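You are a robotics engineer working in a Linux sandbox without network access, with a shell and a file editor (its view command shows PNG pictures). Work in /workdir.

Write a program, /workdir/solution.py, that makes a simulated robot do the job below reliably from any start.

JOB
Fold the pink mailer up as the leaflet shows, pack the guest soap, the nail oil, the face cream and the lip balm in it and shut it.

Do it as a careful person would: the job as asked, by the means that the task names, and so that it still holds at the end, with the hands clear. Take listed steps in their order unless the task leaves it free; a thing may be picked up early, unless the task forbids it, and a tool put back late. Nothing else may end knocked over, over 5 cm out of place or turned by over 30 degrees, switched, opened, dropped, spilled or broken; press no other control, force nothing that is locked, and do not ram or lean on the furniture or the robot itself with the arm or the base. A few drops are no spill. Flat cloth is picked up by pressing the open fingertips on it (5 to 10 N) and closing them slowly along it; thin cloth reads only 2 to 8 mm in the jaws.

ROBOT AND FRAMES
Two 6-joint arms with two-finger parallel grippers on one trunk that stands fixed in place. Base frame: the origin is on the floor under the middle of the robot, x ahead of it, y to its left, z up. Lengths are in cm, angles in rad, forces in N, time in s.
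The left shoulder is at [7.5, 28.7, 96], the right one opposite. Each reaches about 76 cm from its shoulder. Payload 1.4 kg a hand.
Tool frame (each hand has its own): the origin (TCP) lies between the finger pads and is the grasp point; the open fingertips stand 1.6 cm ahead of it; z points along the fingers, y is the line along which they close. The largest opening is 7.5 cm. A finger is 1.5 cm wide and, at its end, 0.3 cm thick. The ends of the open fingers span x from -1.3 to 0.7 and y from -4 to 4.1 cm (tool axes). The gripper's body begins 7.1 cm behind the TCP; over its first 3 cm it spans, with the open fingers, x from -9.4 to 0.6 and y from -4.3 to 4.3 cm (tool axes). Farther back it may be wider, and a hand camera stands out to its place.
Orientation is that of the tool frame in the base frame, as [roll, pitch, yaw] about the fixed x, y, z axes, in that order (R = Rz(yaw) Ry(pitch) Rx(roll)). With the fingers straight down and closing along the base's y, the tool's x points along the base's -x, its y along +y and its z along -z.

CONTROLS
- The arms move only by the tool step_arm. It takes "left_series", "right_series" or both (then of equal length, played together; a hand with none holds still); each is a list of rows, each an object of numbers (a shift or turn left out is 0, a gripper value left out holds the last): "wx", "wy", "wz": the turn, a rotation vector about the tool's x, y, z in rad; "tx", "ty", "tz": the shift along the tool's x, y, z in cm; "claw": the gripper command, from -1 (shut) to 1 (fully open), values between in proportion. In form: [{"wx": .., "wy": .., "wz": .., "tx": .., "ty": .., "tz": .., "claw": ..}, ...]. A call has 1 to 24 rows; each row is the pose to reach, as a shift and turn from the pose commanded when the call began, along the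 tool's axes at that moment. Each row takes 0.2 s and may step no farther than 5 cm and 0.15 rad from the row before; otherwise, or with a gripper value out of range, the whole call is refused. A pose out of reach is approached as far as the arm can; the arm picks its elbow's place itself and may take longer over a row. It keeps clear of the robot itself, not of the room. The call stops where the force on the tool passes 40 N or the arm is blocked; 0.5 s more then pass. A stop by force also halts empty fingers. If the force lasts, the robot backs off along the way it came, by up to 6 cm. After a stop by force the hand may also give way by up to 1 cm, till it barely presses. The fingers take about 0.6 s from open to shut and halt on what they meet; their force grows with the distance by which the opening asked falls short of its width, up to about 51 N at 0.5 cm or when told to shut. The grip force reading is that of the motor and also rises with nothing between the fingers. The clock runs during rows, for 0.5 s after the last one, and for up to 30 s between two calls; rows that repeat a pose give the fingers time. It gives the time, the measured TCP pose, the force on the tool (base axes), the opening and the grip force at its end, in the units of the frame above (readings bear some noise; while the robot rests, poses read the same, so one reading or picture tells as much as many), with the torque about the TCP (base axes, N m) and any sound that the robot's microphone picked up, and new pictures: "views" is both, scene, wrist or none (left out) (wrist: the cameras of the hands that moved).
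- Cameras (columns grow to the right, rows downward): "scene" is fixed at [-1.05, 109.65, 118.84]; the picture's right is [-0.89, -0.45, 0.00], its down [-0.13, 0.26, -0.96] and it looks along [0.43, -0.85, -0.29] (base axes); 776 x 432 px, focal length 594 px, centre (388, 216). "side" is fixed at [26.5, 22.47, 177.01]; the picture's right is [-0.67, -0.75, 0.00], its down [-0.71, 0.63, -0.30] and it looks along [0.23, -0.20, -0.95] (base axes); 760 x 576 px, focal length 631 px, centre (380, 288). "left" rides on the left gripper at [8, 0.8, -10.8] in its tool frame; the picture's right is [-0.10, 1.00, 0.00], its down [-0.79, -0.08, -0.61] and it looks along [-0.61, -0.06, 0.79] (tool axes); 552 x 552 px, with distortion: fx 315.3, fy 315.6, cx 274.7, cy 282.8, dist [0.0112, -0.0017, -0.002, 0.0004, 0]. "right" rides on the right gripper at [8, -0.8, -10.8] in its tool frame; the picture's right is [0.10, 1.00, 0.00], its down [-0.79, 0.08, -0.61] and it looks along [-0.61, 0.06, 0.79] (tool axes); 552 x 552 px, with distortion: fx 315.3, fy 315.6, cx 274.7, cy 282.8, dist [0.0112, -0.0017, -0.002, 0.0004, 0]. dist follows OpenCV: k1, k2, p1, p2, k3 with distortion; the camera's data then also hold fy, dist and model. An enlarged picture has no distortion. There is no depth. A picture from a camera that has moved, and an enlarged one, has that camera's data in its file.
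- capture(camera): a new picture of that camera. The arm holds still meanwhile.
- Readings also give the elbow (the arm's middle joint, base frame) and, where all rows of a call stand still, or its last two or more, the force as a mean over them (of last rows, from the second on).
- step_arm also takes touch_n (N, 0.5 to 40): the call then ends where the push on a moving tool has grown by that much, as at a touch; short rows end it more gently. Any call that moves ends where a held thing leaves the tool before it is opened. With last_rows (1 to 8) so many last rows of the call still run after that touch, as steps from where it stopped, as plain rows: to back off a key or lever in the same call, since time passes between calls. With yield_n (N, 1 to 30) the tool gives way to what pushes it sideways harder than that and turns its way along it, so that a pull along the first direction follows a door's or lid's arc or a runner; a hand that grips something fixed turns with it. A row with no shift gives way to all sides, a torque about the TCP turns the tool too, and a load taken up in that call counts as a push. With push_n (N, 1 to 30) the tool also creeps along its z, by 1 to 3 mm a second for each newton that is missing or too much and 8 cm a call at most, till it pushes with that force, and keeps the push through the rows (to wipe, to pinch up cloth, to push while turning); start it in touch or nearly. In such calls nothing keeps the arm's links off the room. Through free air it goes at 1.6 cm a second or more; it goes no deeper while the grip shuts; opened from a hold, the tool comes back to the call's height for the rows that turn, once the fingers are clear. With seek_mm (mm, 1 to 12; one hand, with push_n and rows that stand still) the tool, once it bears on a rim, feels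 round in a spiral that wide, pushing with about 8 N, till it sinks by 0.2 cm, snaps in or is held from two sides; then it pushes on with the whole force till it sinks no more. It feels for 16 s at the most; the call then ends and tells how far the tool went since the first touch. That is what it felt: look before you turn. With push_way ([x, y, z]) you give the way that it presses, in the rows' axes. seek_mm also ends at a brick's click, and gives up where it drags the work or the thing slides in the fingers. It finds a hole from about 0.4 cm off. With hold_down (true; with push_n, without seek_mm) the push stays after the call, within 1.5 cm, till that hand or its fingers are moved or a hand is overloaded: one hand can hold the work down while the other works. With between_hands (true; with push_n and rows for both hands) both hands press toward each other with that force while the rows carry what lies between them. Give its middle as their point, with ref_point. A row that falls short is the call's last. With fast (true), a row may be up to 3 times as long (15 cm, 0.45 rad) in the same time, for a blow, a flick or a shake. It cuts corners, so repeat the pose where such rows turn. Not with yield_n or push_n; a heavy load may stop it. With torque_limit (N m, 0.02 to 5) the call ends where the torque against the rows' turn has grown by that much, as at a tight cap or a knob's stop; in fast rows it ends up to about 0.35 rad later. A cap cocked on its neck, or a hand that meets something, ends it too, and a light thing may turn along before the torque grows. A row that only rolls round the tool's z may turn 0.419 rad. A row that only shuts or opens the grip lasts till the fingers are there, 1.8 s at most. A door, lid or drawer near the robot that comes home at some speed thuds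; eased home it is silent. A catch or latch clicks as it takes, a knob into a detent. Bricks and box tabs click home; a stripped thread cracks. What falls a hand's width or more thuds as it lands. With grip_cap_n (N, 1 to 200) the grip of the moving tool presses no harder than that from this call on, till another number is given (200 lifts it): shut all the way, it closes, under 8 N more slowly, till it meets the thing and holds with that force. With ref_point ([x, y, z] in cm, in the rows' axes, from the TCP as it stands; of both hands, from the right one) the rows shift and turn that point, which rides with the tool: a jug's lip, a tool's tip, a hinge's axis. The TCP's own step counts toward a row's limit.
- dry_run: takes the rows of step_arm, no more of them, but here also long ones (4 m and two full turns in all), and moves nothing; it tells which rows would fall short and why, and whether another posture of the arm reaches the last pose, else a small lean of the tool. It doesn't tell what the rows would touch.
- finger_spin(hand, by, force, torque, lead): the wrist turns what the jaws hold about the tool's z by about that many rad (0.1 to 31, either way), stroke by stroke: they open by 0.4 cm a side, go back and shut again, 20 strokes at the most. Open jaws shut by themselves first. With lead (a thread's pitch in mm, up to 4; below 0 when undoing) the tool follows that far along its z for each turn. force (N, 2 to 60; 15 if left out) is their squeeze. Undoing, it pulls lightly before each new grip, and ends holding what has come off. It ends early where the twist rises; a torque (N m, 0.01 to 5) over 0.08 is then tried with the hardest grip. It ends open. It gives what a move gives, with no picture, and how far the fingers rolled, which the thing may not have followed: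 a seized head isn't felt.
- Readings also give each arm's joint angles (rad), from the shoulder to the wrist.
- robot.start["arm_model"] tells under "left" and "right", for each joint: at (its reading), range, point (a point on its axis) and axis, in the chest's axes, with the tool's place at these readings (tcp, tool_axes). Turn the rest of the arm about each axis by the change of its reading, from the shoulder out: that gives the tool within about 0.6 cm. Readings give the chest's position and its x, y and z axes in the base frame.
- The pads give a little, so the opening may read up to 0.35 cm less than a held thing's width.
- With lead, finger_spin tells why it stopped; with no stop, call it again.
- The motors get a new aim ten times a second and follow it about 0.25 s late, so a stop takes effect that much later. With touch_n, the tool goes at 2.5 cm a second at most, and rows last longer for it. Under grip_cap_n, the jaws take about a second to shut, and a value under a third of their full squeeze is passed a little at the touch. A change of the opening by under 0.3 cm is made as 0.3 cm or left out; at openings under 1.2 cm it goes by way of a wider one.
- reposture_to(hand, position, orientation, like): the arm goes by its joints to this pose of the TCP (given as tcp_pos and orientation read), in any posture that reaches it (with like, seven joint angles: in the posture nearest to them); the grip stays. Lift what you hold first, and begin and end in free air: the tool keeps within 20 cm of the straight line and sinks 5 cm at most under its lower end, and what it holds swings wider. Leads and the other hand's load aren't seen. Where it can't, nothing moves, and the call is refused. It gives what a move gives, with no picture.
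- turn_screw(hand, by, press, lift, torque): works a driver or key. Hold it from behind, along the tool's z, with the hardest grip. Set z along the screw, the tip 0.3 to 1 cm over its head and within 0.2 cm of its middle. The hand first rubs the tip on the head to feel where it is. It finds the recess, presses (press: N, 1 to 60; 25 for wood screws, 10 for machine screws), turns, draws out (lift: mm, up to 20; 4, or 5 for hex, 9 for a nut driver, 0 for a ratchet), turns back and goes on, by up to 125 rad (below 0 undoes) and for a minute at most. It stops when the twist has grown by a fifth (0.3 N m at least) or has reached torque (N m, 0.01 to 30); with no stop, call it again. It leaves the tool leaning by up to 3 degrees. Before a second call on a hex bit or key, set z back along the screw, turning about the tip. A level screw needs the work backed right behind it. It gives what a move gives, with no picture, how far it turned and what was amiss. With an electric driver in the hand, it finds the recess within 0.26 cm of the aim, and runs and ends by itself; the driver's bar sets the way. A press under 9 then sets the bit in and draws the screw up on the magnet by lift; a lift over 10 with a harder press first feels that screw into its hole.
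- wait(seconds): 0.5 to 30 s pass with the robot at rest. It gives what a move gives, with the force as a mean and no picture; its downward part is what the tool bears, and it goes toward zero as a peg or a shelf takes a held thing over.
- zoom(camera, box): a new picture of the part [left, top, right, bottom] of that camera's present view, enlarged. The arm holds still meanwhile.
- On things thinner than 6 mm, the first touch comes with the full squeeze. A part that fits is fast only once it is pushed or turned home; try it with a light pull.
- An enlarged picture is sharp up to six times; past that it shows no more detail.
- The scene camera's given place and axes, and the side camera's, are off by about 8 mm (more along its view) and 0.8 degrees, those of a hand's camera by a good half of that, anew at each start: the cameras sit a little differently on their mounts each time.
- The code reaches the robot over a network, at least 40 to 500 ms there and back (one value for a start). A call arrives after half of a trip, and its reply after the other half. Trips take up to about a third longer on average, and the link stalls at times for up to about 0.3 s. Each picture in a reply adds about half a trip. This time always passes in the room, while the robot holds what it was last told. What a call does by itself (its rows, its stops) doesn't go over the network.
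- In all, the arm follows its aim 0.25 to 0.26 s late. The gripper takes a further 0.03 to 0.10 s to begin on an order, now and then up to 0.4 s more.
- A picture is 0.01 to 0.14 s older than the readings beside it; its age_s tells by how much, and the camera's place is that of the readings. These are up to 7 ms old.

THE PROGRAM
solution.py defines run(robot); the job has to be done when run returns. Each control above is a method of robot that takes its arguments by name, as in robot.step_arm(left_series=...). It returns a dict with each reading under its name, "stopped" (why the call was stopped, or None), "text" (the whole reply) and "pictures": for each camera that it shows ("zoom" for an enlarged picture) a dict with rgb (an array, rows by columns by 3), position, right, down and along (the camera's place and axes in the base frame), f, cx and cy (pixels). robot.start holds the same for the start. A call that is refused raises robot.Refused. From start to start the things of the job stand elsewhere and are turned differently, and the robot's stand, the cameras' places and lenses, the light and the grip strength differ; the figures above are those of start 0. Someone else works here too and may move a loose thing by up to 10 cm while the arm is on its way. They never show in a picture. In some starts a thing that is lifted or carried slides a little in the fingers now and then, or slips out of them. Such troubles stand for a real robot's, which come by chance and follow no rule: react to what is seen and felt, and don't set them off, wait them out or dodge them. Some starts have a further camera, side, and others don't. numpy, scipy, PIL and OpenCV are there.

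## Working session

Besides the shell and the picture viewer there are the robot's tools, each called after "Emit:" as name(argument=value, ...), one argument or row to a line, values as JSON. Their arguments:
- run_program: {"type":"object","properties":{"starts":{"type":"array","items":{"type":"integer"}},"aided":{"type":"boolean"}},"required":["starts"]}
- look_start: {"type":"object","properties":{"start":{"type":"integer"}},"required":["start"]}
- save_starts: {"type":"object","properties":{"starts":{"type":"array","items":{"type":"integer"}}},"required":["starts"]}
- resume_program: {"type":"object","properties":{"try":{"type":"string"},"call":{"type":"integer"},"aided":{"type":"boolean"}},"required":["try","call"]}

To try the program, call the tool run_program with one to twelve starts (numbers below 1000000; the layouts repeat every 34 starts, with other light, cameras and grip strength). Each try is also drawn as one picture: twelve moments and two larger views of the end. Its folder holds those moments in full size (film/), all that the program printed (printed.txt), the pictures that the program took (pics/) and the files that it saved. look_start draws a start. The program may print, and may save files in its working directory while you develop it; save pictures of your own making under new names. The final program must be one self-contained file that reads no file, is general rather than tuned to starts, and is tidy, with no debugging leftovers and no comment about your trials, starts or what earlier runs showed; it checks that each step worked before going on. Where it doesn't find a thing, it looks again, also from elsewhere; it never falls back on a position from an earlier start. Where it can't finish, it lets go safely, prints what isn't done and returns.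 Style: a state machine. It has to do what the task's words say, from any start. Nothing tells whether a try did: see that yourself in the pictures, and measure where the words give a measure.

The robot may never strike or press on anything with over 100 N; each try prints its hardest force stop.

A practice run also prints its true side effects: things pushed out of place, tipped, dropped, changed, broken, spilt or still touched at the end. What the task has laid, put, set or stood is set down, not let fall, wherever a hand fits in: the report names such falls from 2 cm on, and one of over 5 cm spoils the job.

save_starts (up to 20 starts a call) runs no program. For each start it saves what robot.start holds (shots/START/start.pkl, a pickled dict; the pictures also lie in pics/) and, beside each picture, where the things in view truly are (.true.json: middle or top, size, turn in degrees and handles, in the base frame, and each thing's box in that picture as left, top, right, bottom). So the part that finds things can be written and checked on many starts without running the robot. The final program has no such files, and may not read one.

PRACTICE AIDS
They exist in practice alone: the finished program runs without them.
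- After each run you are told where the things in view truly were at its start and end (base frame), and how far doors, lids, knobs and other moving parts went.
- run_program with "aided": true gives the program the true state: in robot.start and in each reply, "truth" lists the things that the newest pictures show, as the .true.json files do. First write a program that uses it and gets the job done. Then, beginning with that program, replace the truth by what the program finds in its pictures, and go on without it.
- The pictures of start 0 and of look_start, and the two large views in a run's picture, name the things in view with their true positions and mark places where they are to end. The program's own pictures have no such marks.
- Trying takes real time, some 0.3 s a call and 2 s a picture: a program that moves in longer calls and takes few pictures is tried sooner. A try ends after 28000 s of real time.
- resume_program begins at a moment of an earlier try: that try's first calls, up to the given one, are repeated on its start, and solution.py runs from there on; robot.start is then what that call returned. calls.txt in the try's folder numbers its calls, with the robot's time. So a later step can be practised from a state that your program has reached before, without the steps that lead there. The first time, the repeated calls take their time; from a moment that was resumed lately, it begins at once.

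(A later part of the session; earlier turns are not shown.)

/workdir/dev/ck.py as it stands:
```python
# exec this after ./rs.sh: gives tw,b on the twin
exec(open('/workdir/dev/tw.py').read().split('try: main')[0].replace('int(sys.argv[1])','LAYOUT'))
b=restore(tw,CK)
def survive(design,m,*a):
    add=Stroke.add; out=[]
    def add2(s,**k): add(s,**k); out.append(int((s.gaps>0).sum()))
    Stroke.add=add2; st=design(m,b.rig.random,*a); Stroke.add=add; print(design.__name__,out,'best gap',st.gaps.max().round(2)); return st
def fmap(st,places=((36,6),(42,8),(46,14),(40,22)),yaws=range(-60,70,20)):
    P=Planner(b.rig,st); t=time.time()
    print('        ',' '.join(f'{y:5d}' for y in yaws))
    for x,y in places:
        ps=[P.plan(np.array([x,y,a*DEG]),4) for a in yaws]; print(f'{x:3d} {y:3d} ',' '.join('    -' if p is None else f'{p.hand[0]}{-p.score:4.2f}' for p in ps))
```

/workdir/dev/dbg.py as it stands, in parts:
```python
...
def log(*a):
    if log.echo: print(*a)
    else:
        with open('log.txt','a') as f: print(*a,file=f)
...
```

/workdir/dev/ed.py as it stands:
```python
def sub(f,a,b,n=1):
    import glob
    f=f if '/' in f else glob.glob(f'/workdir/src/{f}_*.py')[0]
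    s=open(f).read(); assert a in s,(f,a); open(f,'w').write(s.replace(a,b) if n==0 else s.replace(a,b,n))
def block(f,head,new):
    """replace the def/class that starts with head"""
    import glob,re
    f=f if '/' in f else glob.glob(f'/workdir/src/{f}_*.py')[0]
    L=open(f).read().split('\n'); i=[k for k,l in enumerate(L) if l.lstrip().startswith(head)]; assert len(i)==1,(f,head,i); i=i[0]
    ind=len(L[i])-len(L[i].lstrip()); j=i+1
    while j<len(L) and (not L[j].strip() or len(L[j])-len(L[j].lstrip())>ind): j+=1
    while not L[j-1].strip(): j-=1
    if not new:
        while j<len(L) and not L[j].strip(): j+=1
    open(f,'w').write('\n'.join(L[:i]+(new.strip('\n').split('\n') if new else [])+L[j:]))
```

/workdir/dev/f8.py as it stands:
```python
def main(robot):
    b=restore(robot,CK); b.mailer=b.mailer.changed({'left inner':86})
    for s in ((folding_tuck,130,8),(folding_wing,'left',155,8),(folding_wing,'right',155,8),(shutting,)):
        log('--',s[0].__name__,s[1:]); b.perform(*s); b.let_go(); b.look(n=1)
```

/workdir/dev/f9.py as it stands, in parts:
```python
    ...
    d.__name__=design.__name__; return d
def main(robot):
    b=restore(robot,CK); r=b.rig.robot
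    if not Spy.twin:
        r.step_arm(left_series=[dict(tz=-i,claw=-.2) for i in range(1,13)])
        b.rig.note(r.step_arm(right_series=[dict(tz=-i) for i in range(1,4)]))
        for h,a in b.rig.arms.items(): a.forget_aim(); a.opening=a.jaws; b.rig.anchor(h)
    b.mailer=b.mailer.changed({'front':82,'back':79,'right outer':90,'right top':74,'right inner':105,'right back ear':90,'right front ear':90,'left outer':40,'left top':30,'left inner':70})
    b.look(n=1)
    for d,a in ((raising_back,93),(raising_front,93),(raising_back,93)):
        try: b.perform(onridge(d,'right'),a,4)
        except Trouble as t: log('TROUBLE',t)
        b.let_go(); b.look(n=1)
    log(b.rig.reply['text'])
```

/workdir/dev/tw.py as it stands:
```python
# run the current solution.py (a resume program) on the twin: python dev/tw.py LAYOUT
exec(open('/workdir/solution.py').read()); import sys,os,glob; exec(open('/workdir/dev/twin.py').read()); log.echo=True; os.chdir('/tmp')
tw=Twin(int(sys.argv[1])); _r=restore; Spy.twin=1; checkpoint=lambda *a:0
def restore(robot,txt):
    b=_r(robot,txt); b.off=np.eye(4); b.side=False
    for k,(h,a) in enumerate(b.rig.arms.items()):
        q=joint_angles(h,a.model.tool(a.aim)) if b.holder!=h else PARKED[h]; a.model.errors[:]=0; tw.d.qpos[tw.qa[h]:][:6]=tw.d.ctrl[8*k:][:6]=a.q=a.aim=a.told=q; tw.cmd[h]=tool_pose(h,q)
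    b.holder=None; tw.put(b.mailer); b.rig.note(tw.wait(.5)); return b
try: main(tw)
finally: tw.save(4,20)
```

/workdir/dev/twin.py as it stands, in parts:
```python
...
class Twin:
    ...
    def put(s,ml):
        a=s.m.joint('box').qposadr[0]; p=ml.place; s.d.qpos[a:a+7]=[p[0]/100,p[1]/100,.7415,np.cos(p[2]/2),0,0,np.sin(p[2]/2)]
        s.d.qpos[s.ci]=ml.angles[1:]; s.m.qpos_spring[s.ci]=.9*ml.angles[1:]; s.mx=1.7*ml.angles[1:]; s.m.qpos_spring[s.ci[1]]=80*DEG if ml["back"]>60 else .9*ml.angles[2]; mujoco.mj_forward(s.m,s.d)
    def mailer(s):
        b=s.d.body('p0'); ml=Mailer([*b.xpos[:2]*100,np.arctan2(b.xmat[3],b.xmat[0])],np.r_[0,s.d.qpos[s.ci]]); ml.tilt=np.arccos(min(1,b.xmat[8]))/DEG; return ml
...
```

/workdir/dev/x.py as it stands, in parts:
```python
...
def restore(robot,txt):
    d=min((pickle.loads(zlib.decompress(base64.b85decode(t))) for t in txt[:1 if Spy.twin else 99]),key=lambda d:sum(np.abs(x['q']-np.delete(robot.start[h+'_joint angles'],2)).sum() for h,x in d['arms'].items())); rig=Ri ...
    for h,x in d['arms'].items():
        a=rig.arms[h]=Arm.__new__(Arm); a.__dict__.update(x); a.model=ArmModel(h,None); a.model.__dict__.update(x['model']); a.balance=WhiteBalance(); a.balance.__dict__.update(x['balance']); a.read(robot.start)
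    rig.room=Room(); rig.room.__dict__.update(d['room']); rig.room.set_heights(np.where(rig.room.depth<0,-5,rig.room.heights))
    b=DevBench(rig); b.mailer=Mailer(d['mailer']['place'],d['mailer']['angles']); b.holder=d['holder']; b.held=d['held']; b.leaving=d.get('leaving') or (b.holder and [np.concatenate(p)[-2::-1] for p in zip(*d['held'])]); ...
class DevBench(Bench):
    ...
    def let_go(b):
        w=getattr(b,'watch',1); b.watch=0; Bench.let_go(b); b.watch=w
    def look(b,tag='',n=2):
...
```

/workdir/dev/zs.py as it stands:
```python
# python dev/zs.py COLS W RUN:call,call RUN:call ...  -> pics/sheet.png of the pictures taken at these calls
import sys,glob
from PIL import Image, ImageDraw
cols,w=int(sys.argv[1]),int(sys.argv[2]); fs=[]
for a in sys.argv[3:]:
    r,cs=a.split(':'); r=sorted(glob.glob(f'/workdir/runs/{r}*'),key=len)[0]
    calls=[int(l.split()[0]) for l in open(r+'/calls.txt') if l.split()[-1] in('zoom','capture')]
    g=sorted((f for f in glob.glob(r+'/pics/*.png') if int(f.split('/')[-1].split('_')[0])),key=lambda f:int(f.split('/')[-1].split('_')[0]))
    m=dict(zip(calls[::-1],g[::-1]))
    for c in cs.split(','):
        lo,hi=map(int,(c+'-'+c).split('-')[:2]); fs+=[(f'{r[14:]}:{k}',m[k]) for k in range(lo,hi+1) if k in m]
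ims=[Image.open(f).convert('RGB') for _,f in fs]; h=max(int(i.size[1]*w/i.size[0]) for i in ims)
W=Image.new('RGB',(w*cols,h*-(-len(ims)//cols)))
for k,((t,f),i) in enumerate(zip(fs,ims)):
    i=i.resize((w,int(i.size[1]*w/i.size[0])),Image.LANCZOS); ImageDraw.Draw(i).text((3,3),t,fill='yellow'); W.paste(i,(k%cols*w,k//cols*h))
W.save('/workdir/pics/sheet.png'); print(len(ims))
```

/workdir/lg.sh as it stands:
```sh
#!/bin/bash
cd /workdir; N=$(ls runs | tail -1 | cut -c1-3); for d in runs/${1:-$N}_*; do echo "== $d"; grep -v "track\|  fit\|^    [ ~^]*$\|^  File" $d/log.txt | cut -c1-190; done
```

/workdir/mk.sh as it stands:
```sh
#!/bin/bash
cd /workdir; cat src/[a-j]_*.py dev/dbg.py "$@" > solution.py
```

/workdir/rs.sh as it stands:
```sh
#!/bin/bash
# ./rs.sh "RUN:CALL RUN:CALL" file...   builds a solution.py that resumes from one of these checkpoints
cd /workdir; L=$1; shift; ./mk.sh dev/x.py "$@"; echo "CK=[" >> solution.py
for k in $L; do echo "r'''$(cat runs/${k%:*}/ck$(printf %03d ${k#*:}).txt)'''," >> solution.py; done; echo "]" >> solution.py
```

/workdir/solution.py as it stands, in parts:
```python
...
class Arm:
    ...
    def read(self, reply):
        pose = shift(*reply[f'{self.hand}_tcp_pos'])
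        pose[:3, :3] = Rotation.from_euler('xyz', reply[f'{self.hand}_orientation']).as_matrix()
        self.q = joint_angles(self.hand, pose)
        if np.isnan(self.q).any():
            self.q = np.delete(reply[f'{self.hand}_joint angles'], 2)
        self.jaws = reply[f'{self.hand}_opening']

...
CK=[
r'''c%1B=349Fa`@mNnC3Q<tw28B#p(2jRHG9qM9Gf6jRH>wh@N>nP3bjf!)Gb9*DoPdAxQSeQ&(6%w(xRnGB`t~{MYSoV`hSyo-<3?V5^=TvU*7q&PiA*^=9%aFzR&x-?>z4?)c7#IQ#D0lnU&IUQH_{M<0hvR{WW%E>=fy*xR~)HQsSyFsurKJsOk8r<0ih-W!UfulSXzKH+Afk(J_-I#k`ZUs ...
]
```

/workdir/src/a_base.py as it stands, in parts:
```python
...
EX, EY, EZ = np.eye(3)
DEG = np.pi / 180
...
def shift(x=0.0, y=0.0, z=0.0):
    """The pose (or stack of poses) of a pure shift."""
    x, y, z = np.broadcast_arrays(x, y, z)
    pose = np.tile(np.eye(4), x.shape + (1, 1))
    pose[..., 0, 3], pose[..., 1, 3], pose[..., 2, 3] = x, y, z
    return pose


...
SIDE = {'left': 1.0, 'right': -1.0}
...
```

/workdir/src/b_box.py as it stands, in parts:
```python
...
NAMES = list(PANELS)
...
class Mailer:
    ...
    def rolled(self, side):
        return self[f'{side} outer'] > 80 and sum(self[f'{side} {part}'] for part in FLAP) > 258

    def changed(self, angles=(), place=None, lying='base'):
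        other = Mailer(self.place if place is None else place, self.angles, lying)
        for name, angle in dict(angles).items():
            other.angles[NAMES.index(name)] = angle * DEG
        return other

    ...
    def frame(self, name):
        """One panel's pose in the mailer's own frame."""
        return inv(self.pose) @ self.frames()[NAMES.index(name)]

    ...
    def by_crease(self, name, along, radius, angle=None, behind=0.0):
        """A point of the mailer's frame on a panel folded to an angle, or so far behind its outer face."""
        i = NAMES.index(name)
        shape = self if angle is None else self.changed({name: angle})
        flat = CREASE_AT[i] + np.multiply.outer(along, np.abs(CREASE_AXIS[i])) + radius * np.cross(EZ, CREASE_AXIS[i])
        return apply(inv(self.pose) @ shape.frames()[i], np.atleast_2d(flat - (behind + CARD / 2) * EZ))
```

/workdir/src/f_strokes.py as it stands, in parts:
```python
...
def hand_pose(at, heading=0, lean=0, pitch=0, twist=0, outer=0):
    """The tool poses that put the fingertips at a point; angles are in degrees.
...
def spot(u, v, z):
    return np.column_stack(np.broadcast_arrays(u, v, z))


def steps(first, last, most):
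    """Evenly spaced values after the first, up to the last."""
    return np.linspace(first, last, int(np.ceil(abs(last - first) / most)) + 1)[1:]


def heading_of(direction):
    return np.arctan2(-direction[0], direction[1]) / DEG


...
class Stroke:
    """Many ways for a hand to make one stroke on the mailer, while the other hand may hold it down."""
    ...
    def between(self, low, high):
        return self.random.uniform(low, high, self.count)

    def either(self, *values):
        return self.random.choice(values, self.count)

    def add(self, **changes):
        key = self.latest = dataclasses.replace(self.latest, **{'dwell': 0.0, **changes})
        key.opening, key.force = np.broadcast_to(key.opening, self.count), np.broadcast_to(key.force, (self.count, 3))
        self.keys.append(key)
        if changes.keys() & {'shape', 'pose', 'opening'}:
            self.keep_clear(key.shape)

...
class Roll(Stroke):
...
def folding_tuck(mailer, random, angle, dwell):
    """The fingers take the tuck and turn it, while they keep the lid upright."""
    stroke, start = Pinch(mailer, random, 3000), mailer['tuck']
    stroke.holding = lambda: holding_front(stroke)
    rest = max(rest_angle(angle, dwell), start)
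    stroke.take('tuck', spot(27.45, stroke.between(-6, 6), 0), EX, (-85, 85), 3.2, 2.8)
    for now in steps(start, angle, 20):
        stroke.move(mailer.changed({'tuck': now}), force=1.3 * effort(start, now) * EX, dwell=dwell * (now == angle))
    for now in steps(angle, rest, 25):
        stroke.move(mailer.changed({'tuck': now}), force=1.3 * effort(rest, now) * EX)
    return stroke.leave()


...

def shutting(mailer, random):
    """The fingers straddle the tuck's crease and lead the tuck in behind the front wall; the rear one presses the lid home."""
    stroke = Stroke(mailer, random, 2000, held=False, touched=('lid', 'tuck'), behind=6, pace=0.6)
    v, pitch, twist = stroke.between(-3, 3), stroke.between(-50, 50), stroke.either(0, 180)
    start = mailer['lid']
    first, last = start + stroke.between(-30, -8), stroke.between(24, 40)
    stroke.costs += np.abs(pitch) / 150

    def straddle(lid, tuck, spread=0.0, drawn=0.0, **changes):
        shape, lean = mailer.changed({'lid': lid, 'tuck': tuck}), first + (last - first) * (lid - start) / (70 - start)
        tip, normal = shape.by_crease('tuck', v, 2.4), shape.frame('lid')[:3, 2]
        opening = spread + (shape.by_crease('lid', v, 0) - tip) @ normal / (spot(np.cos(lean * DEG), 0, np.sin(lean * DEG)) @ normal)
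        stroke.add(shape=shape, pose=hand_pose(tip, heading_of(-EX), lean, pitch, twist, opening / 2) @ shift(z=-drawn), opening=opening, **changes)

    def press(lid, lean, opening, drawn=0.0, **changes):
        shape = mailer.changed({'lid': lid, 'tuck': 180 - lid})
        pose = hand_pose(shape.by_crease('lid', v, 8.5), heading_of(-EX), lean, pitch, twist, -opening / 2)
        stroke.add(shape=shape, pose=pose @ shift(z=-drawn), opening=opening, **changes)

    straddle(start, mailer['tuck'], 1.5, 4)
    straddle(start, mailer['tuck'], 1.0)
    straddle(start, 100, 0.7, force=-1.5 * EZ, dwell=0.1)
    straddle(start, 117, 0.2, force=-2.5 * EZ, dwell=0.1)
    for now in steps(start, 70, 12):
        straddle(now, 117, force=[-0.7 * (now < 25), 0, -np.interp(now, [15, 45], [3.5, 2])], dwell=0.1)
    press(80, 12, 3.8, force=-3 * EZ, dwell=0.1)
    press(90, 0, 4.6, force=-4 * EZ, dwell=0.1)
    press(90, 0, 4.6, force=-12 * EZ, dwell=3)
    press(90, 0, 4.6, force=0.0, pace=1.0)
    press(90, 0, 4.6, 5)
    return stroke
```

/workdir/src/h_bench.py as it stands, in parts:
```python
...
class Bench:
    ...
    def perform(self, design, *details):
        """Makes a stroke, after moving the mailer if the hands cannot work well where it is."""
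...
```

```bash
cd /workdir && python - <<'E'
exec(open('dev/ed.py').read())
sub('dev/f8.py','folding_tuck,130','folding_tuck,100')
sub('f',"""    straddle(start, mailer['tuck'], 1.5, 4)
    straddle(start, mailer['tuck'], 1.0)
    straddle(start, 100, 0.7, force=-1.5 * EZ, dwell=0.1)
    straddle(start, 117, 0.2, force=-2.5 * EZ, dwell=0.1)
    for now in steps(start, 70, 12):
        straddle(now, 117, force=[-0.7 * (now < 25), 0, -np.interp(now, [15, 45], [3.5, 2])], dwell=0.1)""","""    straddle(start, mailer['tuck'], 1.5, 4)
    straddle(start, mailer['tuck'], 1.2)
    straddle(start, 90, 1.0, force=-4 * EZ, dwell=0.1)
    straddle(start, 117, 0.8, force=[1.5, 0, -5.5], dwell=0.1)
    straddle(start, 117, force=-5.5 * EZ, dwell=0.1)
    for now in steps(start, 70, 12):
        straddle(now, 117, force=-np.interp(now, [15, 45], [5, 2.2]) * EZ, dwell=0.1)""")
E
./rs.sh "049_start18:58" dev/f8.py; timeout 550 python dev/tw.py 18 2>&1 | grep -v "  fit" | sed 's/[lr][fb]e=[0-9]* //g; s/[lr][oti]=[0-9]* //g' | cut -c1-200
```

```text
-- folding_tuck (100, 8)
   plan right -0.71 [5.7,-3.6,19.3] up[0,-10,1] cam[0,-1,-10] hold [-5.6,2.6,3.5] up[0,7,7] cam[0,7,-7] call 0
      4 l (48.70 10.09 -12.8) front=91 back=83 lw=12 err [ 0.1 -0.1 -0. ] F [-0.3  0.4  0.8] jaw 0.28
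      6 l (48.80 10.09 -12.8) front=91 back=83 lw=12 err [ 0.2 -0.1 -0. ] F [ -0.3   0.4 -14.1] jaw 0.28
      9 r (48.80 10.10 -12.8) front=91 back=83 lw=12 err [-0.2  0.1 -0.1] F [ 0.1 -0.5  0. ] jaw 0
      11 r (48.79 10.10 -12.8) front=91 back=83 lw=12 err [ 0.8 -0.4  0.2] F [ 0.  -0.  -0.1] jaw 0
      14 r (48.78 10.11 -12.8) front=91 back=83 lw=11 err [-0.  0.  0.] F [-0.  -0.2  0.1] jaw 2.8
      16 r (48.78 10.11 -12.9) front=91 back=83 lw=11 err [-0.  -0.  -0.1] F [-0.1 -0.1  0.1] jaw 2.8
39s  true (48.65 10.03 -12.7) front=91 back=83 lw=11 | est  
-- folding_wing ('left', 155, 8)
      24 l (48.68 9.98 -13.4) front=91 back=83 lw=11 err [ 0.1 -0.3  0. ] F [-0.1  0.2 -0.6] jaw 0.28
      26 l (41.07 10.82 33.0) front=90 back=83 lw=11 err [ 0.1  0.  -0.1] F [-0.2 -0.2  0.5] jaw 0.28
      28 l (41.07 10.82 33.0) front=90 back=83 lw=11 err [ 0.1 -0.   0.1] F [-0.2 -0.  -0.4] jaw 3.5
      30 l (41.07 10.82 33.0) front=90 back=83 lw=11 err [ 0.1  0.  -0. ] F [-0.2 -0.1  0.1] jaw 3.5
59s  true (41.07 10.82 33.0) front=90 back=83 lw=11 | est  
   plan left -0.77 [8.2,11.8,10.2] up[4,8,5] cam[-7,-1,7] hold [-5.6,3.6,3.1] up[0,0,10] cam[0,10,0] call 35
      39 r (41.05 10.84 33.2) front=90 back=83 lw=11 err [-0.   0.4 -0.1] F [-0.2 -0.6  0.8] jaw 0.28
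      41 r (41.09 10.83 33.4) front=92 back=83 lw=11 err [-0.   0.3 -0.1] F [ -0.3  -0.5 -13.8] jaw 0.28
      44 l (41.10 10.82 33.4) front=92 back=83 lid=-5 lw=156 err [ 0.8  0.5 -0.3] F [ 1.2 -3.3 -0.6] jaw 0
      47 l (41.11 10.81 33.4) front=92 back=83 lw=90 err [ 0.  0. -0.] F [-0.1 -0.1 -0.1] jaw 0
97s  true (41.23 10.86 33.2) front=91 back=83 lw=90 | est  
-- folding_wing ('right', 155, 8)
      55 l (41.26 10.87 33.1) front=91 back=83 lw=90 err [0. 0. 0.] F [-0.1 -0.  -0.2] jaw 0.28
      57 l (33.46 10.45 -6.0) front=90 back=83 lw=89 err [ 0.1 -0.  -0.1] F [-0.4 -0.   0.3] jaw 0.28
      59 l (33.45 10.45 -6.0) front=90 back=83 lw=89 err [0.1 0.1 0.1] F [-0.2 -0.2 -0.8] jaw 3.5
      61 l (33.45 10.45 -6.0) front=90 back=83 lw=89 err [ 0.1  0.1 -0. ] F [-0.2 -0.3  0. ] jaw 3.5
118s  true (33.45 10.45 -6.0) front=90 back=83 lw=89 | est  
   plan right -0.91 [9.0,-11.5,10.1] up[4,-5,8] cam[-6,5,6] hold [-5.6,-4.4,3.4] up[0,6,8] cam[0,8,-6] call 66
      69 l (33.56 10.32 -6.3) front=90 back=83 lw=88 err [ 0.1 -0.2  0.1] F [ 0.   0.3 -0.9] jaw 0.27
      71 l (33.62 10.34 -6.4) front=91 back=83 lw=88 err [ 0.1 -0.1  0.1] F [ -0.2   0.4 -14.8] jaw 0.28
      75 r (33.58 10.40 -6.1) front=91 back=83 lid=25 lw=88 rw=22 err [ 1.8 -0.8  1.4] F [ 3.5 10.4 -6.1] jaw 0
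      78 r (33.57 10.46 -6.4) front=91 back=91 lid=15 lw=88 rw=19 err [-0.  0.  0.] F [ 0.1  0.1 -0. ] jaw 0
152s  true (33.55 10.43 -6.1) front=91 back=89 lid=14 lw=88 rw=19 | est  
-- shutting ()
   plan left -0.02 [3.7,0.6,19.0] up[-1,1,10] cam[0,10,-1] call 82
      86 l (34.85 10.29 -6.1) front=91 back=84 lid=83 tuck=13 lw=87 rw=-12 err [-1.7  0.1 -0.2] F [ 2.4  0.4 -4.8] jaw 3.58
      88 l (36.11 10.16 -6.1) front=91 back=84 lid=92 tuck=33 lw=87 rw=-29 err [-0.4  0.1 -0.4] F [ 1.6 -0.  -4.1] jaw 3.18
      90 l (35.72 10.20 -6.1) front=91 back=84 lid=91 tuck=37 lw=87 rw=-28 err [-1.6  0.1 -1.1] F [ 1.3  0.3 -2.3] jaw 2.38
      92 l (35.16 10.27 -6.1) front=91 back=84 lid=90 tuck=37 lw=87 rw=-27 err [-1.6  0.2 -1. ] F [ 1.6  0.3 -2. ] jaw 2.42
      94 l (34.90 10.28 -6.6) front=91 back=87 lid=62 tuck=26 lw=87 rw=-19 err [-1.   0.4 -0.9] F [ 0.3 -0.2 -0.2] jaw 2.49
      96 l (34.90 10.28 -6.6) front=91 back=90 lid=66 tuck=26 lw=87 rw=-19 err [-0.8  0.4 -0.7] F [ 0.3 -0.3 -0.4] jaw 2.59
      98 l (34.91 10.28 -6.6) front=91 back=90 lid=75 tuck=26 lw=87 rw=-21 err [-0.5  0.4 -0.6] F [-0.3 -0.3 -0.4] jaw 2.72
      100 l (34.94 10.26 -6.7) front=91 back=90 lid=83 tuck=26 lw=87 rw=-22 err [-0.5  0.4 -0.4] F [ 0.3 -0.3 -1.4] jaw 2.91
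      102 l (34.89 10.24 -6.6) front=91 back=91 lid=82 tuck=26 lw=87 rw=-22 err [-0.1  0.3 -0.2] F [-0.5 -0.3 -1.5] jaw 3.8
      104 l (34.94 10.18 -6.7) front=91 back=91 lid=87 tuck=25 lw=87 rw=-25 err [1.  0.2 0.1] F [-1.6 -0.8 -3.2] jaw 4.61
      106 l (34.94 10.18 -6.7) front=91 back=92 lid=87 tuck=22 lw=87 rw=-25 err [1.  0.2 0. ] F [ -1.5  -0.8 -10.3] jaw 4.61
      109 l (34.94 10.17 -6.7) front=91 back=92 lid=62 tuck=23 lw=87 rw=-19 err [0.3 0.2 0. ] F [-0.6 -0.6 -0.1] jaw 4.6
180s  true (34.94 10.17 -6.7) front=91 back=92 lid=62 tuck=23 lw=87 rw=-19 | est  
```

```bash
cd /workdir && grep -n -A6 "def put" dev/twin.py | cut -c1-330
```

```text
58:    def put(s,ml):
59-        a=s.m.joint('box').qposadr[0]; p=ml.place; s.d.qpos[a:a+7]=[p[0]/100,p[1]/100,.7415,np.cos(p[2]/2),0,0,np.sin(p[2]/2)]
60-        s.d.qpos[s.ci]=ml.angles[1:]; s.m.qpos_spring[s.ci]=.9*ml.angles[1:]; s.mx=1.7*ml.angles[1:]; s.m.qpos_spring[s.ci[1]]=80*DEG if ml["back"]>60 else .9*ml.angles[2]; mujoco.mj_forward(s.m,s.d)
61-    def mailer(s):
62-        b=s.d.body('p0'); ml=Mailer([*b.xpos[:2]*100,np.arctan2(b.xmat[3],b.xmat[0])],np.r_[0,s.d.qpos[s.ci]]); ml.tilt=np.arccos(min(1,b.xmat[8]))/DEG; return ml
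63-    def rep(s):
64-        r=dict(stopped=None,text='',time_s=s.d.time); s.t=s.d.time
```

```bash
cd /workdir && python - <<'E'
exec(open('dev/ed.py').read())
sub('dev/twin.py',"    def put(s,ml):\n","""    def put(s,ml):
        if all(ml.rolled(x) for x in SIDE):
            for i,n in enumerate(NAMES[1:]):
                if n not in ('lid','tuck') and 'wing' not in n: s.m.jnt_range[s.cj[i]]=(ml[n]+np.array([-.3,.3]))*DEG
""")
sub('f',"EX, (-85, 85), 3.2, 2.8)","EX, (-85, 85), 3.2, 4.5)")
E
cat > tw.sh <<'E'
#!/bin/bash
cd /workdir; timeout 550 python dev/tw.py ${1:-18} 2>&1 | grep -v "  fit" | sed 's/[lr][fb]e=[0-9]* //g; s/[lr][oti]=[0-9]* //g; s/front=9[01] //; s/back=\(89\|90\) //' | cut -c1-200
E
chmod +x tw.sh; ./rs.sh "049_start18:58" dev/f8.py; ./tw.sh | grep -v "jaw 0.2[78]\|jaw 3.5$"
```

```text
-- folding_tuck (100, 8)
   plan right -0.71 [5.7,-3.6,19.3] up[0,-10,1] cam[0,-1,-10] hold [-5.6,2.6,3.5] up[0,7,7] cam[0,7,-7] call 0
      9 r (48.44 10.27 -13.3) front=92 lid=-3 tuck=5 lw=11 err [0.4 0.2 0.4] F [-1.1 -1.7 -1.1] jaw 0.05
      11 r (48.30 9.54 -13.6) front=92 lid=-9 tuck=109 lw=11 err [ 0.4 -0.6 -0.3] F [2.5 3.5 0. ] jaw 0.26
      14 r (48.38 9.90 -13.8) front=92 tuck=61 lw=11 err [ 0.2 -0.2  0.1] F [ 0.7  1.6 -0.2] jaw 4.5
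      16 r (48.38 9.90 -13.8) front=92 tuck=61 lw=11 err [-0.  -0.  -0.1] F [-0.1 -0.1  0.1] jaw 4.5
40s  true (48.34 9.88 -12.9) tuck=61 lw=11 | est  
-- folding_wing ('left', 155, 8)
60s  true (35.04 9.61 4.0) tuck=61 lw=11 | est  
   plan left -0.82 [7.1,11.8,10.1] up[0,8,6] cam[-10,-1,2] hold [-5.6,4.9,3.4] up[0,-5,8] cam[0,-8,-5] call 35
      46 l (34.78 9.77 4.6) front=92 lid=-8 tuck=60 lw=162 err [0.8 0.5 0.1] F [ 1.6 -3.3 -0.2] jaw 0
      49 l (34.78 9.75 4.6) front=92 tuck=60 lw=95 err [0.  0.1 0.1] F [ 0.1 -0.5 -0.2] jaw 0
101s  true (34.91 9.79 4.0) tuck=60 lw=95 | est  
-- folding_wing ('right', 155, 8)
   plan right -1.21 [7.8,-11.5,10.3] up[1,-9,3] cam[-9,-2,-3] hold [-5.6,-5.6,3.4] up[0,5,9] cam[0,9,-5] call 53
      64 r (34.91 9.70 3.5) front=92 lid=-8 tuck=59 lw=93 rw=159 err [ 0.9 -0.7 -0. ] F [ 1.4  3.3 -0.2] jaw 0
      67 r (34.90 9.72 3.6) tuck=59 lw=93 rw=92 err [-0.  -0.  -0.1] F [0.1 0.2 0.1] jaw 0
142s  true (34.94 9.75 4.0) tuck=59 lw=93 rw=92 | est  
-- shutting ()
   plan left -0.29 [5.6,0.6,18.1] up[1,4,9] cam[-1,9,-4] call 71
      75 l (34.94 9.75 4.0) lid=3 tuck=96 lw=93 rw=91 err [-0.7  0.2 -0.5] F [ 0.7 -0.1 -2.4] jaw 3.58
      77 l (34.97 9.76 4.0) lid=4 tuck=123 lw=93 rw=91 err [ 0.3  0.2 -0.3] F [ 1.1 -0.2 -4.7] jaw 3.19
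      79 l (34.95 9.75 4.0) lid=6 tuck=125 lw=93 rw=91 err [-0.9  0.2 -0.7] F [ 1.   0.3 -3.4] jaw 2.39
      81 l (34.95 9.75 4.0) lid=14 tuck=123 lw=93 rw=91 err [-0.4  0.2 -0.6] F [ 0.1  0.1 -3.1] jaw 2.45
      83 l (34.95 9.75 4.0) lid=25 tuck=120 lw=93 rw=91 err [-0.2  0.2 -0.3] F [-0.1 -0.1 -3. ] jaw 2.53
      85 l (34.95 9.75 4.0) lid=37 tuck=114 lw=93 rw=91 err [-0.4  0.2 -0.2] F [ 0.3 -0.2 -2.8] jaw 2.64
      87 l (34.95 9.75 4.0) lid=51 tuck=105 lw=93 rw=91 err [-0.7  0.2 -0.3] F [ 1.1 -0.2 -2.6] jaw 2.78
      89 l (35.03 9.76 4.0) lid=66 tuck=92 lw=93 rw=91 err [-1.1  0.2 -0.6] F [ 1.4  0.2 -1.8] jaw 2.97
      91 l (35.30 9.80 3.8) lid=76 tuck=84 lw=93 rw=91 err [-0.9  0.3 -0.5] F [ 2.2 -0.4 -3.5] jaw 3.24
      93 l (35.39 9.81 3.8) lid=81 tuck=70 lw=93 rw=91 err [ 0.1  0.2 -0.1] F [-0.7 -0.  -1.9] jaw 3.81
      95 l (35.47 9.80 3.8) lid=86 tuck=50 lw=93 rw=91 err [0.5 0.2 0.5] F [-0.2 -1.4 -7.1] jaw 4.6
      97 l (35.47 9.80 3.8) lid=87 tuck=38 lw=93 rw=91 err [0.5 0.2 0.3] F [ -0.3  -1.1 -13.7] jaw 4.6
      100 l (35.16 10.05 3.9) lid=60 tuck=51 lw=92 rw=91 err [ 0.2 -0.2  0. ] F [-0.2  0.3  0.1] jaw 4.6
172s  true (35.16 10.05 3.9) lid=60 tuck=51 lw=92 rw=91 | est  
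```

```bash
cd /workdir && python - <<'E'
exec(open('dev/ed.py').read())
block('f','def shutting','''
def shutting(mailer, random):
    """The fingers straddle the tuck's crease and lead the tuck in behind the front wall; the rear one presses the lid home."""
    stroke = Stroke(mailer, random, 2000, held=False, touched=('lid', 'tuck'), behind=6, pace=0.6)
    v, pitch, twist = stroke.between(-3, 3), stroke.between(-50, 50), stroke.either(0, 180)
    start, slant = mailer['lid'], stroke.between(24, 32)
    stroke.costs += np.abs(pitch) / 150

    def straddle(lid, tuck, spread=0.0, drawn=0.0, **changes):
        shape, lean = mailer.changed({'lid': lid, 'tuck': tuck}), lid - slant
        tip, normal = shape.by_crease('tuck', v, 2.9), shape.frame('lid')[:3, 2]
        opening = spread + (shape.by_crease('lid', v, 0) - tip) @ normal / (spot(np.cos(lean * DEG), 0, np.sin(lean * DEG)) @ normal)
        stroke.add(shape=shape, pose=shift(z=drawn) @ hand_pose(tip, heading_of(-EX), lean, pitch, twist, opening / 2), opening=opening, **changes)

    def press(lid, lean, opening, drawn=0.0, **changes):
        shape = mailer.changed({'lid': lid, 'tuck': 180 - lid})
        pose = hand_pose(shape.by_crease('lid', v, 8.3), heading_of(-EX), lean, pitch, twist, -opening / 2)
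        stroke.add(shape=shape, pose=shift(z=drawn) @ pose, opening=opening, **changes)

    straddle(start, mailer['tuck'], 1.5, 3.5)
    straddle(start, mailer['tuck'], 1.5)
    straddle(start, 90, 1.2, force=-3 * EZ, dwell=0.1)
    straddle(start, 115, 0.8, force=[1, 0, -4], dwell=0.1)
    straddle(start, 117, force=-4.5 * EZ, dwell=0.1)
    for now in steps(start, 71, 18):
        straddle(now, 117, -0.3 * now / 71, force=-np.interp(now, [15, 45], [4.5, 2.2]) * EZ, dwell=0.1, pace=0.9)
    press(78, 25, 4.2, force=-2.5 * EZ, dwell=0.1, pace=0.7)
    press(90, 0, 5.0, force=-4 * EZ, dwell=0.1)
    press(90, 0, 5.0, force=-12 * EZ, dwell=3)
    press(90, 0, 5.0, force=0.0, pace=1.0)
    press(90, 0, 5.0, 5)
    return stroke
''')
open('dev/f9.py','w').write('''def main(robot):
    b=restore(robot,CK); import os
    b.mailer=b.mailer.changed({'left inner':86,'tuck':float(os.environ.get('TK',58)),'left wing':92,'right wing':92},np.array([37,9,.1])); robot.put(b.mailer)
    for s in ((shutting,),):
        log('--',s[0].__name__,s[1:]); b.perform(*s); b.let_go(); b.look(n=1)
''')
E
./rs.sh "049_start18:58" dev/f9.py; ./tw.sh | grep -v "jaw 0.2[78]\|jaw 3.5$"
```

```text
-- shutting ()
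Traceback (most recent call last):
  File "/workdir/dev/tw.py", line 9, in <module>
    try: main(tw)
         ~~~~^^^^
  File "<string>", line 1938, in main
  File "<string>", line 1802, in perform
  File "<string>", line 1745, in carry
  File "<string>", line 1614, in park
  File "<string>", line 935, in travel
  File "<string>", line 930, in route
Trouble: the right arm finds no free way
```

```bash
cd /workdir && cat > /tmp/a.py <<'E'
LAYOUT=18; exec(open('/workdir/dev/ck.py').read())
m=b.mailer.changed({'left inner':86,'tuck':58,'left wing':92,'right wing':92})
st=survive(shutting,m); fmap(st,((32,6),(36,6),(42,8),(50,10),(46,14),(40,22)),yaws=range(-80,100,20))
E
timeout 500 python /tmp/a.py
```

```text
shutting [2000, 1904, 1904, 1904, 1904, 1904, 1904, 1902, 1644, 1644, 1644, 1644, 1644, 1644] best gap 1.8
           -80   -60   -40   -20     0    20    40    60    80
 32   6      -     - r0.54 r0.25 r0.50 l0.22 l0.47 l0.02     -
 36   6      - r0.30 r0.14 r0.22 r0.61 l0.20 l0.11 l0.03     -
 42   8  l0.52 r0.23 r0.21 r0.31     - l0.37 l0.15 l0.08 l0.13
 50  10  l0.34 r0.30 r0.31     -     -     - l0.27 l0.16 l0.17
 46  14  l0.25 r0.36 r0.29     -     -     - l0.21 l0.12 l0.07
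 40  22  l0.14     - r0.30     -     -     - l0.38 l0.12 l0.04
```

```bash
cd /workdir && sed -i 's/np.array(\[37,9,.1\])/np.array([37,7,.5])/; s/import os$/import os; b.park("left"); b.park("right")/' dev/f9.py && ./rs.sh "049_start18:58" dev/f9.py; ./tw.sh | grep -v "jaw 0.2[78]\|jaw 3.5$"
```

```text
-- shutting ()
   plan left -0.16 [5.4,3.0,17.8] up[4,4,8] cam[-2,9,-4] call 2
      5 l (37.16 7.23 28.0) tuck=89 lw=86 rw=86 err [-0.4 -0.  -0.1] F [ 0.7  0.3 -2.3] jaw 4.56
      7 l (37.17 7.24 28.0) tuck=114 lw=86 rw=86 err [-0.  -0.  -0.2] F [ 1.1  0.2 -3.5] jaw 3.94
      9 l (37.17 7.25 28.1) tuck=121 lw=86 rw=86 err [ 0.1  0.  -0.3] F [ 0.1  0.2 -3.5] jaw 3.11
      11 l (37.18 7.26 28.1) lid=20 tuck=122 lw=86 rw=86 err [ 0.1  0.1 -0.5] F [-0.4  0.5 -2.1] jaw 3.04
      13 l (37.18 7.27 28.1) lid=38 tuck=123 lw=87 rw=88 err [ 0.2  0.1 -0.5] F [-1.4  1.1  0.1] jaw 2.97
      15 l (37.18 7.28 28.2) lid=54 tuck=121 lw=88 rw=88 err [ 0.4  0.1 -0.1] F [-2.   0.9 -0.2] jaw 2.9
      17 l (37.19 7.29 28.2) lid=72 tuck=120 lw=88 rw=89 err [ 0.4  0.2 -0. ] F [-2.4  0.8 -0.7] jaw 2.83
      19 l (37.19 7.30 28.3) lid=79 tuck=97 lw=89 rw=89 err [ 0.2  0.2 -0.1] F [-1.   0.3 -1.4] jaw 4.21
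      21 l (37.20 7.31 28.3) lid=91 tuck=87 lw=89 rw=89 err [ 0.3  0.2 -0.3] F [-0.9  0.5 -2. ] jaw 5.01
      23 l (37.20 7.32 28.4) lid=92 tuck=86 lw=89 rw=89 err [ 0.3  0.3 -0.4] F [-0.9  0.6 -9.5] jaw 5.0
      26 l (39.31 9.45 30.8) lid=93 tuck=86 lw=91 rw=98 err [ 0.3  0.1 -0. ] F [-0.3 -0.1  0. ] jaw 5.0
34s  true (39.31 9.45 30.8) lid=93 tuck=86 lw=91 rw=98 | est  
```

```bash
cd /workdir && ./rs.sh "049_start18:58" dev/f8.py; cat dev/f8.py
```

```text
def main(robot):
    b=restore(robot,CK); b.mailer=b.mailer.changed({'left inner':86})
    for s in ((folding_tuck,100,8),(folding_wing,'left',155,8),(folding_wing,'right',155,8),(shutting,)):
        log('--',s[0].__name__,s[1:]); b.perform(*s); b.let_go(); b.look(n=1)
```

Emit:
resume_program(
  try="049_start18",
  call=498,
  aided=true,
)

```text
start 18: the program ran to its end; ended at 1129 s after 49 calls; force stops 0; side effects: none; picture: runs/050_start18/film.png
truly, at the start (base frame, cm): pink mailer middle [33.6, 25.7, 74.1], turned -81.0 degrees; guest soap middle [31.3, -7.9, 75.6], turned 0.0 degrees; pink mailer inside top [34.0, 25.8, 74.3], turned -81.0 degrees; nail oil middle [39.7, -17.9, 75.8], turned 0.0 degrees; face cream middle [40.0, -7.9, 75.9], turned 0.0 degrees; lip balm middle [31.0, -17.9, 75.4], turned 0.0 degrees; pink mailer right outer wall middle [35.5, 13.6, 74.1], turned to -0.0 degrees (shut 90.0, open 0.0); pink mailer right wall top middle [36.1, 10.4, 74.1], turned to 0.0 degrees (shut 90.0, open 0.0); pink mailer right back ear middle [43.7, 15.7, 74.1], turned to 0.0 degrees (shut 90.0, open 0.0); pink mailer right front ear middle [27.1, 13.0, 74.1], turned to -0.0 degrees (shut 90.0, open 0.0); pink mailer back wall middle [42.1, 27.1, 74.1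], turned to -0.0 degrees (shut 90.0, open 0.0); pink mailer front wall middle [25.2, 24.4, 74.1], turned to 0.0 degrees (shut 90.0, open 0.0); gift goods board middle [35.5, -12.9, 74.3], turned 0.0 degrees; pink mailer right inner wall middle [36.6, 7.3, 74.1], turned to 0.0 degrees (shut 90.0, open 0.0); pink mailer right lid wing middle [52.1, 18.2, 74.1], turned to 0.0 degrees (shut 90.0, open 0.0); pink mailer lid middle [50.3, 28.4, 74.1], turned to -0.0 degrees (shut 90.0, open 0.0)
truly, at the end (base frame, cm): pink mailer middle [33.9, 9.4, 74.1], turned -92.0 degrees; guest soap middle [31.3, -7.9, 75.6], turned 0.0 degrees; pink mailer inside top [34.3, 9.4, 74.3], turned -92.0 degrees; nail oil middle [39.7, -17.9, 75.8], turned 0.0 degrees; face cream middle [40.0, -7.9, 75.9], turned 0.0 degrees; lip balm middle [31.0, -17.9, 75.4], turned 0.0 degrees; pink mailer left lid wing middle [38.9, 19.5, 85.5], turned to 17.4 degrees (shut 90.0, open 0.0); pink mailer front wall middle [28.3, 9.6, 77.0], turned to 90.9 degrees (shut 90.0, open 0.0); pink mailer left wall top middle [34.2, 18.4, 79.9], turned to 93.6 degrees (shut 90.0, open 0.0); pink mailer left front ear middle [31.1, 18.5, 76.9], turned to 89.5 degrees (shut 90.0, open 0.0); pink mailer left inner wall middle [34.2, 18.0, 77.1], turned to 85.7 degrees (shut 90.0, open 0.0); pink mailer left outer wall middle [34.2, 18.7, 77.1], turned to 89.5 degrees (shut 90.0, open 0.0); pink mailer lid middle [39.2, 9.2, 85.4], turned to 1.8 degrees (shut 90.0, open 0.0); pink mailer left back ear middle [37.3, 18.3, 76.9], turned to 89.5 degrees (shut 90.0, open 0.0); pink mailer tuck flap middle [36.7, 9.3, 92.2], turned to 56.1 degrees (shut 90.0, open 0.0); pink mailer back wall middle [39.5, 9.2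, 77.1], turned to 91.1 degrees (shut 90.0, open 0.0)
truly, parts that move: pink mailer right outer wall turns from 90 (shut) to 0 (open) degrees: -0 at the start, -0 to 89.5 on the way, 89.5 at the end; pink mailer right wall top turns from 90 (shut) to 0 (open) degrees: 0 at the start, 0 to 93.4 on the way, 93.4 at the end; pink mailer right back ear turns from 90 (shut) to 0 (open) degrees: 0 at the start, 0 to 89.5 on the way, 89.5 at the end; pink mailer right front ear turns from 90 (shut) to 0 (open) degrees: -0 at the start, -0 to 89.5 on the way, 89.5 at the end; pink mailer back wall turns from 90 (shut) to 0 (open) degrees: -0 at the start, -0 to 91.3 on the way, 91.1 at the end; pink mailer front wall turns from 90 (shut) to 0 (open) degrees: 0 at the start, 0 to 91.3 on the way, 90.9 at the end; pink mailer right inner wall turns from 90 (shut) to 0 (open) degrees: 0 at the start, 0 to 85.9 on the way, 85.9 at the end; pink mailer right lid wing turns from 90 (shut) to 0 (open) degrees: 0 at the start, 0 to 0 on the way, 0 at the end
 self.play(stroke, hand, way)
    ~~~~~~~~~^^^^^^^^^^^^^^^^^^^
  File "solution.py", line 1686, in play
    lag = self.lag(hand, poses[-1], forces[-1])
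  File "solution.py", line 1705, in lag
    raise Trouble(f'the {hand} hand has lost the card')
<run_path>.Trouble: the left hand has lost the card
```

```bash
cd /workdir && cat > lb.sh <<'E'
#!/bin/bash
cd /workdir; ./lg.sh $1 | sed 's/[lr][fb]e=[0-9]* //g; s/[lr][oti]=[0-9]* //g; s/front=9[01] //; s/back=\(89\|90\) //'
E
chmod +x lb.sh; ./lb.sh; ls runs/050_start18/pics | grep png | tail -5; python dev/zs.py 3 420 050_start18:530-547
```

```text
== runs/050_start18
-- folding_tuck (100, 8)
   plan right -0.92 [5.7,-3.6,19.3] up[0,-10,1] cam[0,-1,-10] hold [-5.6,2.6,3.5] up[0,7,7] cam[0,7,-7] call 0
      5 l (49.27 10.79 -11.3) err [-0.2 -0.1 -0.3] F [-0.2  0.8  2.4] jaw 0.23
      7 l (49.30 10.77 -11.8) err [-0.2  0.  -0.7] F [ -0.5   1.  -11.6] jaw 0.23
      10 r (49.30 10.77 -11.8) err [-0.1  0.  -0.6] F [-0.  -0.9  1.1] jaw 0.21
      12 r (49.30 10.77 -11.8) tuck=98 err [ 0.2  0.  -0. ] F [ 0.4 -0.8  0.2] jaw 0.21
      15 r (49.30 10.77 -11.8) tuck=56 err [ 0.  -0.1 -0.7] F [0.6 1.2 0.3] jaw 4.51
      17 r (49.30 10.77 -11.8) tuck=56 err [ 0.1 -0.1 -0.8] F [-0.2 -0.6  0.6] jaw 4.51
1075s  true (48.38 10.14 -12.4) tuck=56 lw=12 | est 
CHECKPOINT 23 
-- folding_wing ('left', 155, 8)
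      27 r (49.16 10.80 -12.6) err [-0.2 -0.4 -0.9] F [-0.2 -0.7  2.3] jaw 0.23
      29 r (34.80 10.19 -6.1) err [-0.2 -0.5 -0.7] F [ 0.3 -0.3  1.7] jaw 0.23
      31 r (34.81 10.17 -6.4) err [-0.2 -0.4 -0.6] F [ 0.  -0.8  2.2] jaw 3.5
      33 r (34.81 10.17 -6.4) tuck=56 err [-0.2 -0.4 -0.7] F [ 0.1 -0.5  1.5] jaw 3.5
1105s  true (33.89 9.70 -7.0) tuck=56 lw=12 | est 
CHECKPOINT 39 
   plan left -0.92 [7.0,11.9,10.2] up[1,6,8] cam[-8,-5,4] hold [-5.6,2.7,3.4] up[0,-5,9] cam[0,-9,-5] call 39
      42 r (34.80 10.16 -6.7) err [-0.1 -0.4 -0.6] F [-0.1 -0.8  2. ] jaw 0.23
      44 r (34.82 10.14 -6.5) err [-0.5 -0.8 -1.1] F [ -0.3  -1.3 -11.8] jaw 0.23
      47 l (34.80 10.08 -6.7) back=91 lid=9 tuck=56 lw=34 err [2.4 1.3 0.5] F [-3.  -1.9 -0.7] jaw 0.0
Traceback (most recent call last):
<run_path>.Trouble: the left hand has lost the card

595_left.png
597_left.png
600_zoom.png
602_zoom.png
605_zoom.png
8
```

```bash
cd /workdir && ls runs/050_start18/pics | grep png | tail -22 | tr '\n' ' '; tail -3 runs/050_start18/calls.txt | cut -c1-150; cat dev/zs.py; python dev/zs.py 2 520 050_start18:568,597,602,605
```

```text
561_scene.png 562_zoom.png 564_zoom.png 567_zoom.png 569_zoom.png 572_zoom.png 574_zoom.png 576_zoom.png 577_side.png 578_zoom.png 580_left.png 584_zoom.png 587_zoom.png 589_zoom.png 591_zoom.png 592_zoom.png 593_zoom.png 595_left.png 597_left.png 600_zoom.png 602_zoom.png 605_zoom.png 545 1122.3 s zoom
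546 1125.2 s step_arm
547 1129.0 s step_arm
# python dev/zs.py COLS W RUN:call,call RUN:call ...  -> pics/sheet.png of the pictures taken at these calls
import sys,glob
from PIL import Image, ImageDraw
cols,w=int(sys.argv[1]),int(sys.argv[2]); fs=[]
for a in sys.argv[3:]:
    r,cs=a.split(':'); r=sorted(glob.glob(f'/workdir/runs/{r}*'),key=len)[0]
    calls=[int(l.split()[0]) for l in open(r+'/calls.txt') if l.split()[-1] in('zoom','capture')]
    g=sorted((f for f in glob.glob(r+'/pics/*.png') if int(f.split('/')[-1].split('_')[0])),key=lambda f:int(f.split('/')[-1].split('_')[0]))
    m=dict(zip(calls[::-1],g[::-1]))
    for c in cs.split(','):
        lo,hi=map(int,(c+'-'+c).split('-')[:2]); fs+=[(f'{r[14:]}:{k}',m[k]) for k in range(lo,hi+1) if k in m]
ims=[Image.open(f).convert('RGB') for _,f in fs]; h=max(int(i.size[1]*w/i.size[0]) for i in ims)
W=Image.new('RGB',(w*cols,h*-(-len(ims)//cols)))
for k,((t,f),i) in enumerate(zip(fs,ims)):
    i=i.resize((w,int(i.size[1]*w/i.size[0])),Image.LANCZOS); ImageDraw.Draw(i).text((3,3),t,fill='yellow'); W.paste(i,(k%cols*w,k//cols*h))
W.save('/workdir/pics/sheet.png'); print(len(ims))Traceback (most recent call last):
  File "/workdir/dev/zs.py", line 12, in <module>
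    ims=[Image.open(f).convert('RGB') for _,f in fs]; h=max(int(i.size[1]*w/i.size[0]) for i in ims)
                                                        ~~~^^^^^^^^^^^^^^^^^^^^^^^^^^^^^^^^^^^^^^^^^
ValueError: max() iterable argument is empty
```

```bash
cd /workdir && python dev/zs.py 2 560 050_start18:510,537,542,545
```

```text
4
```

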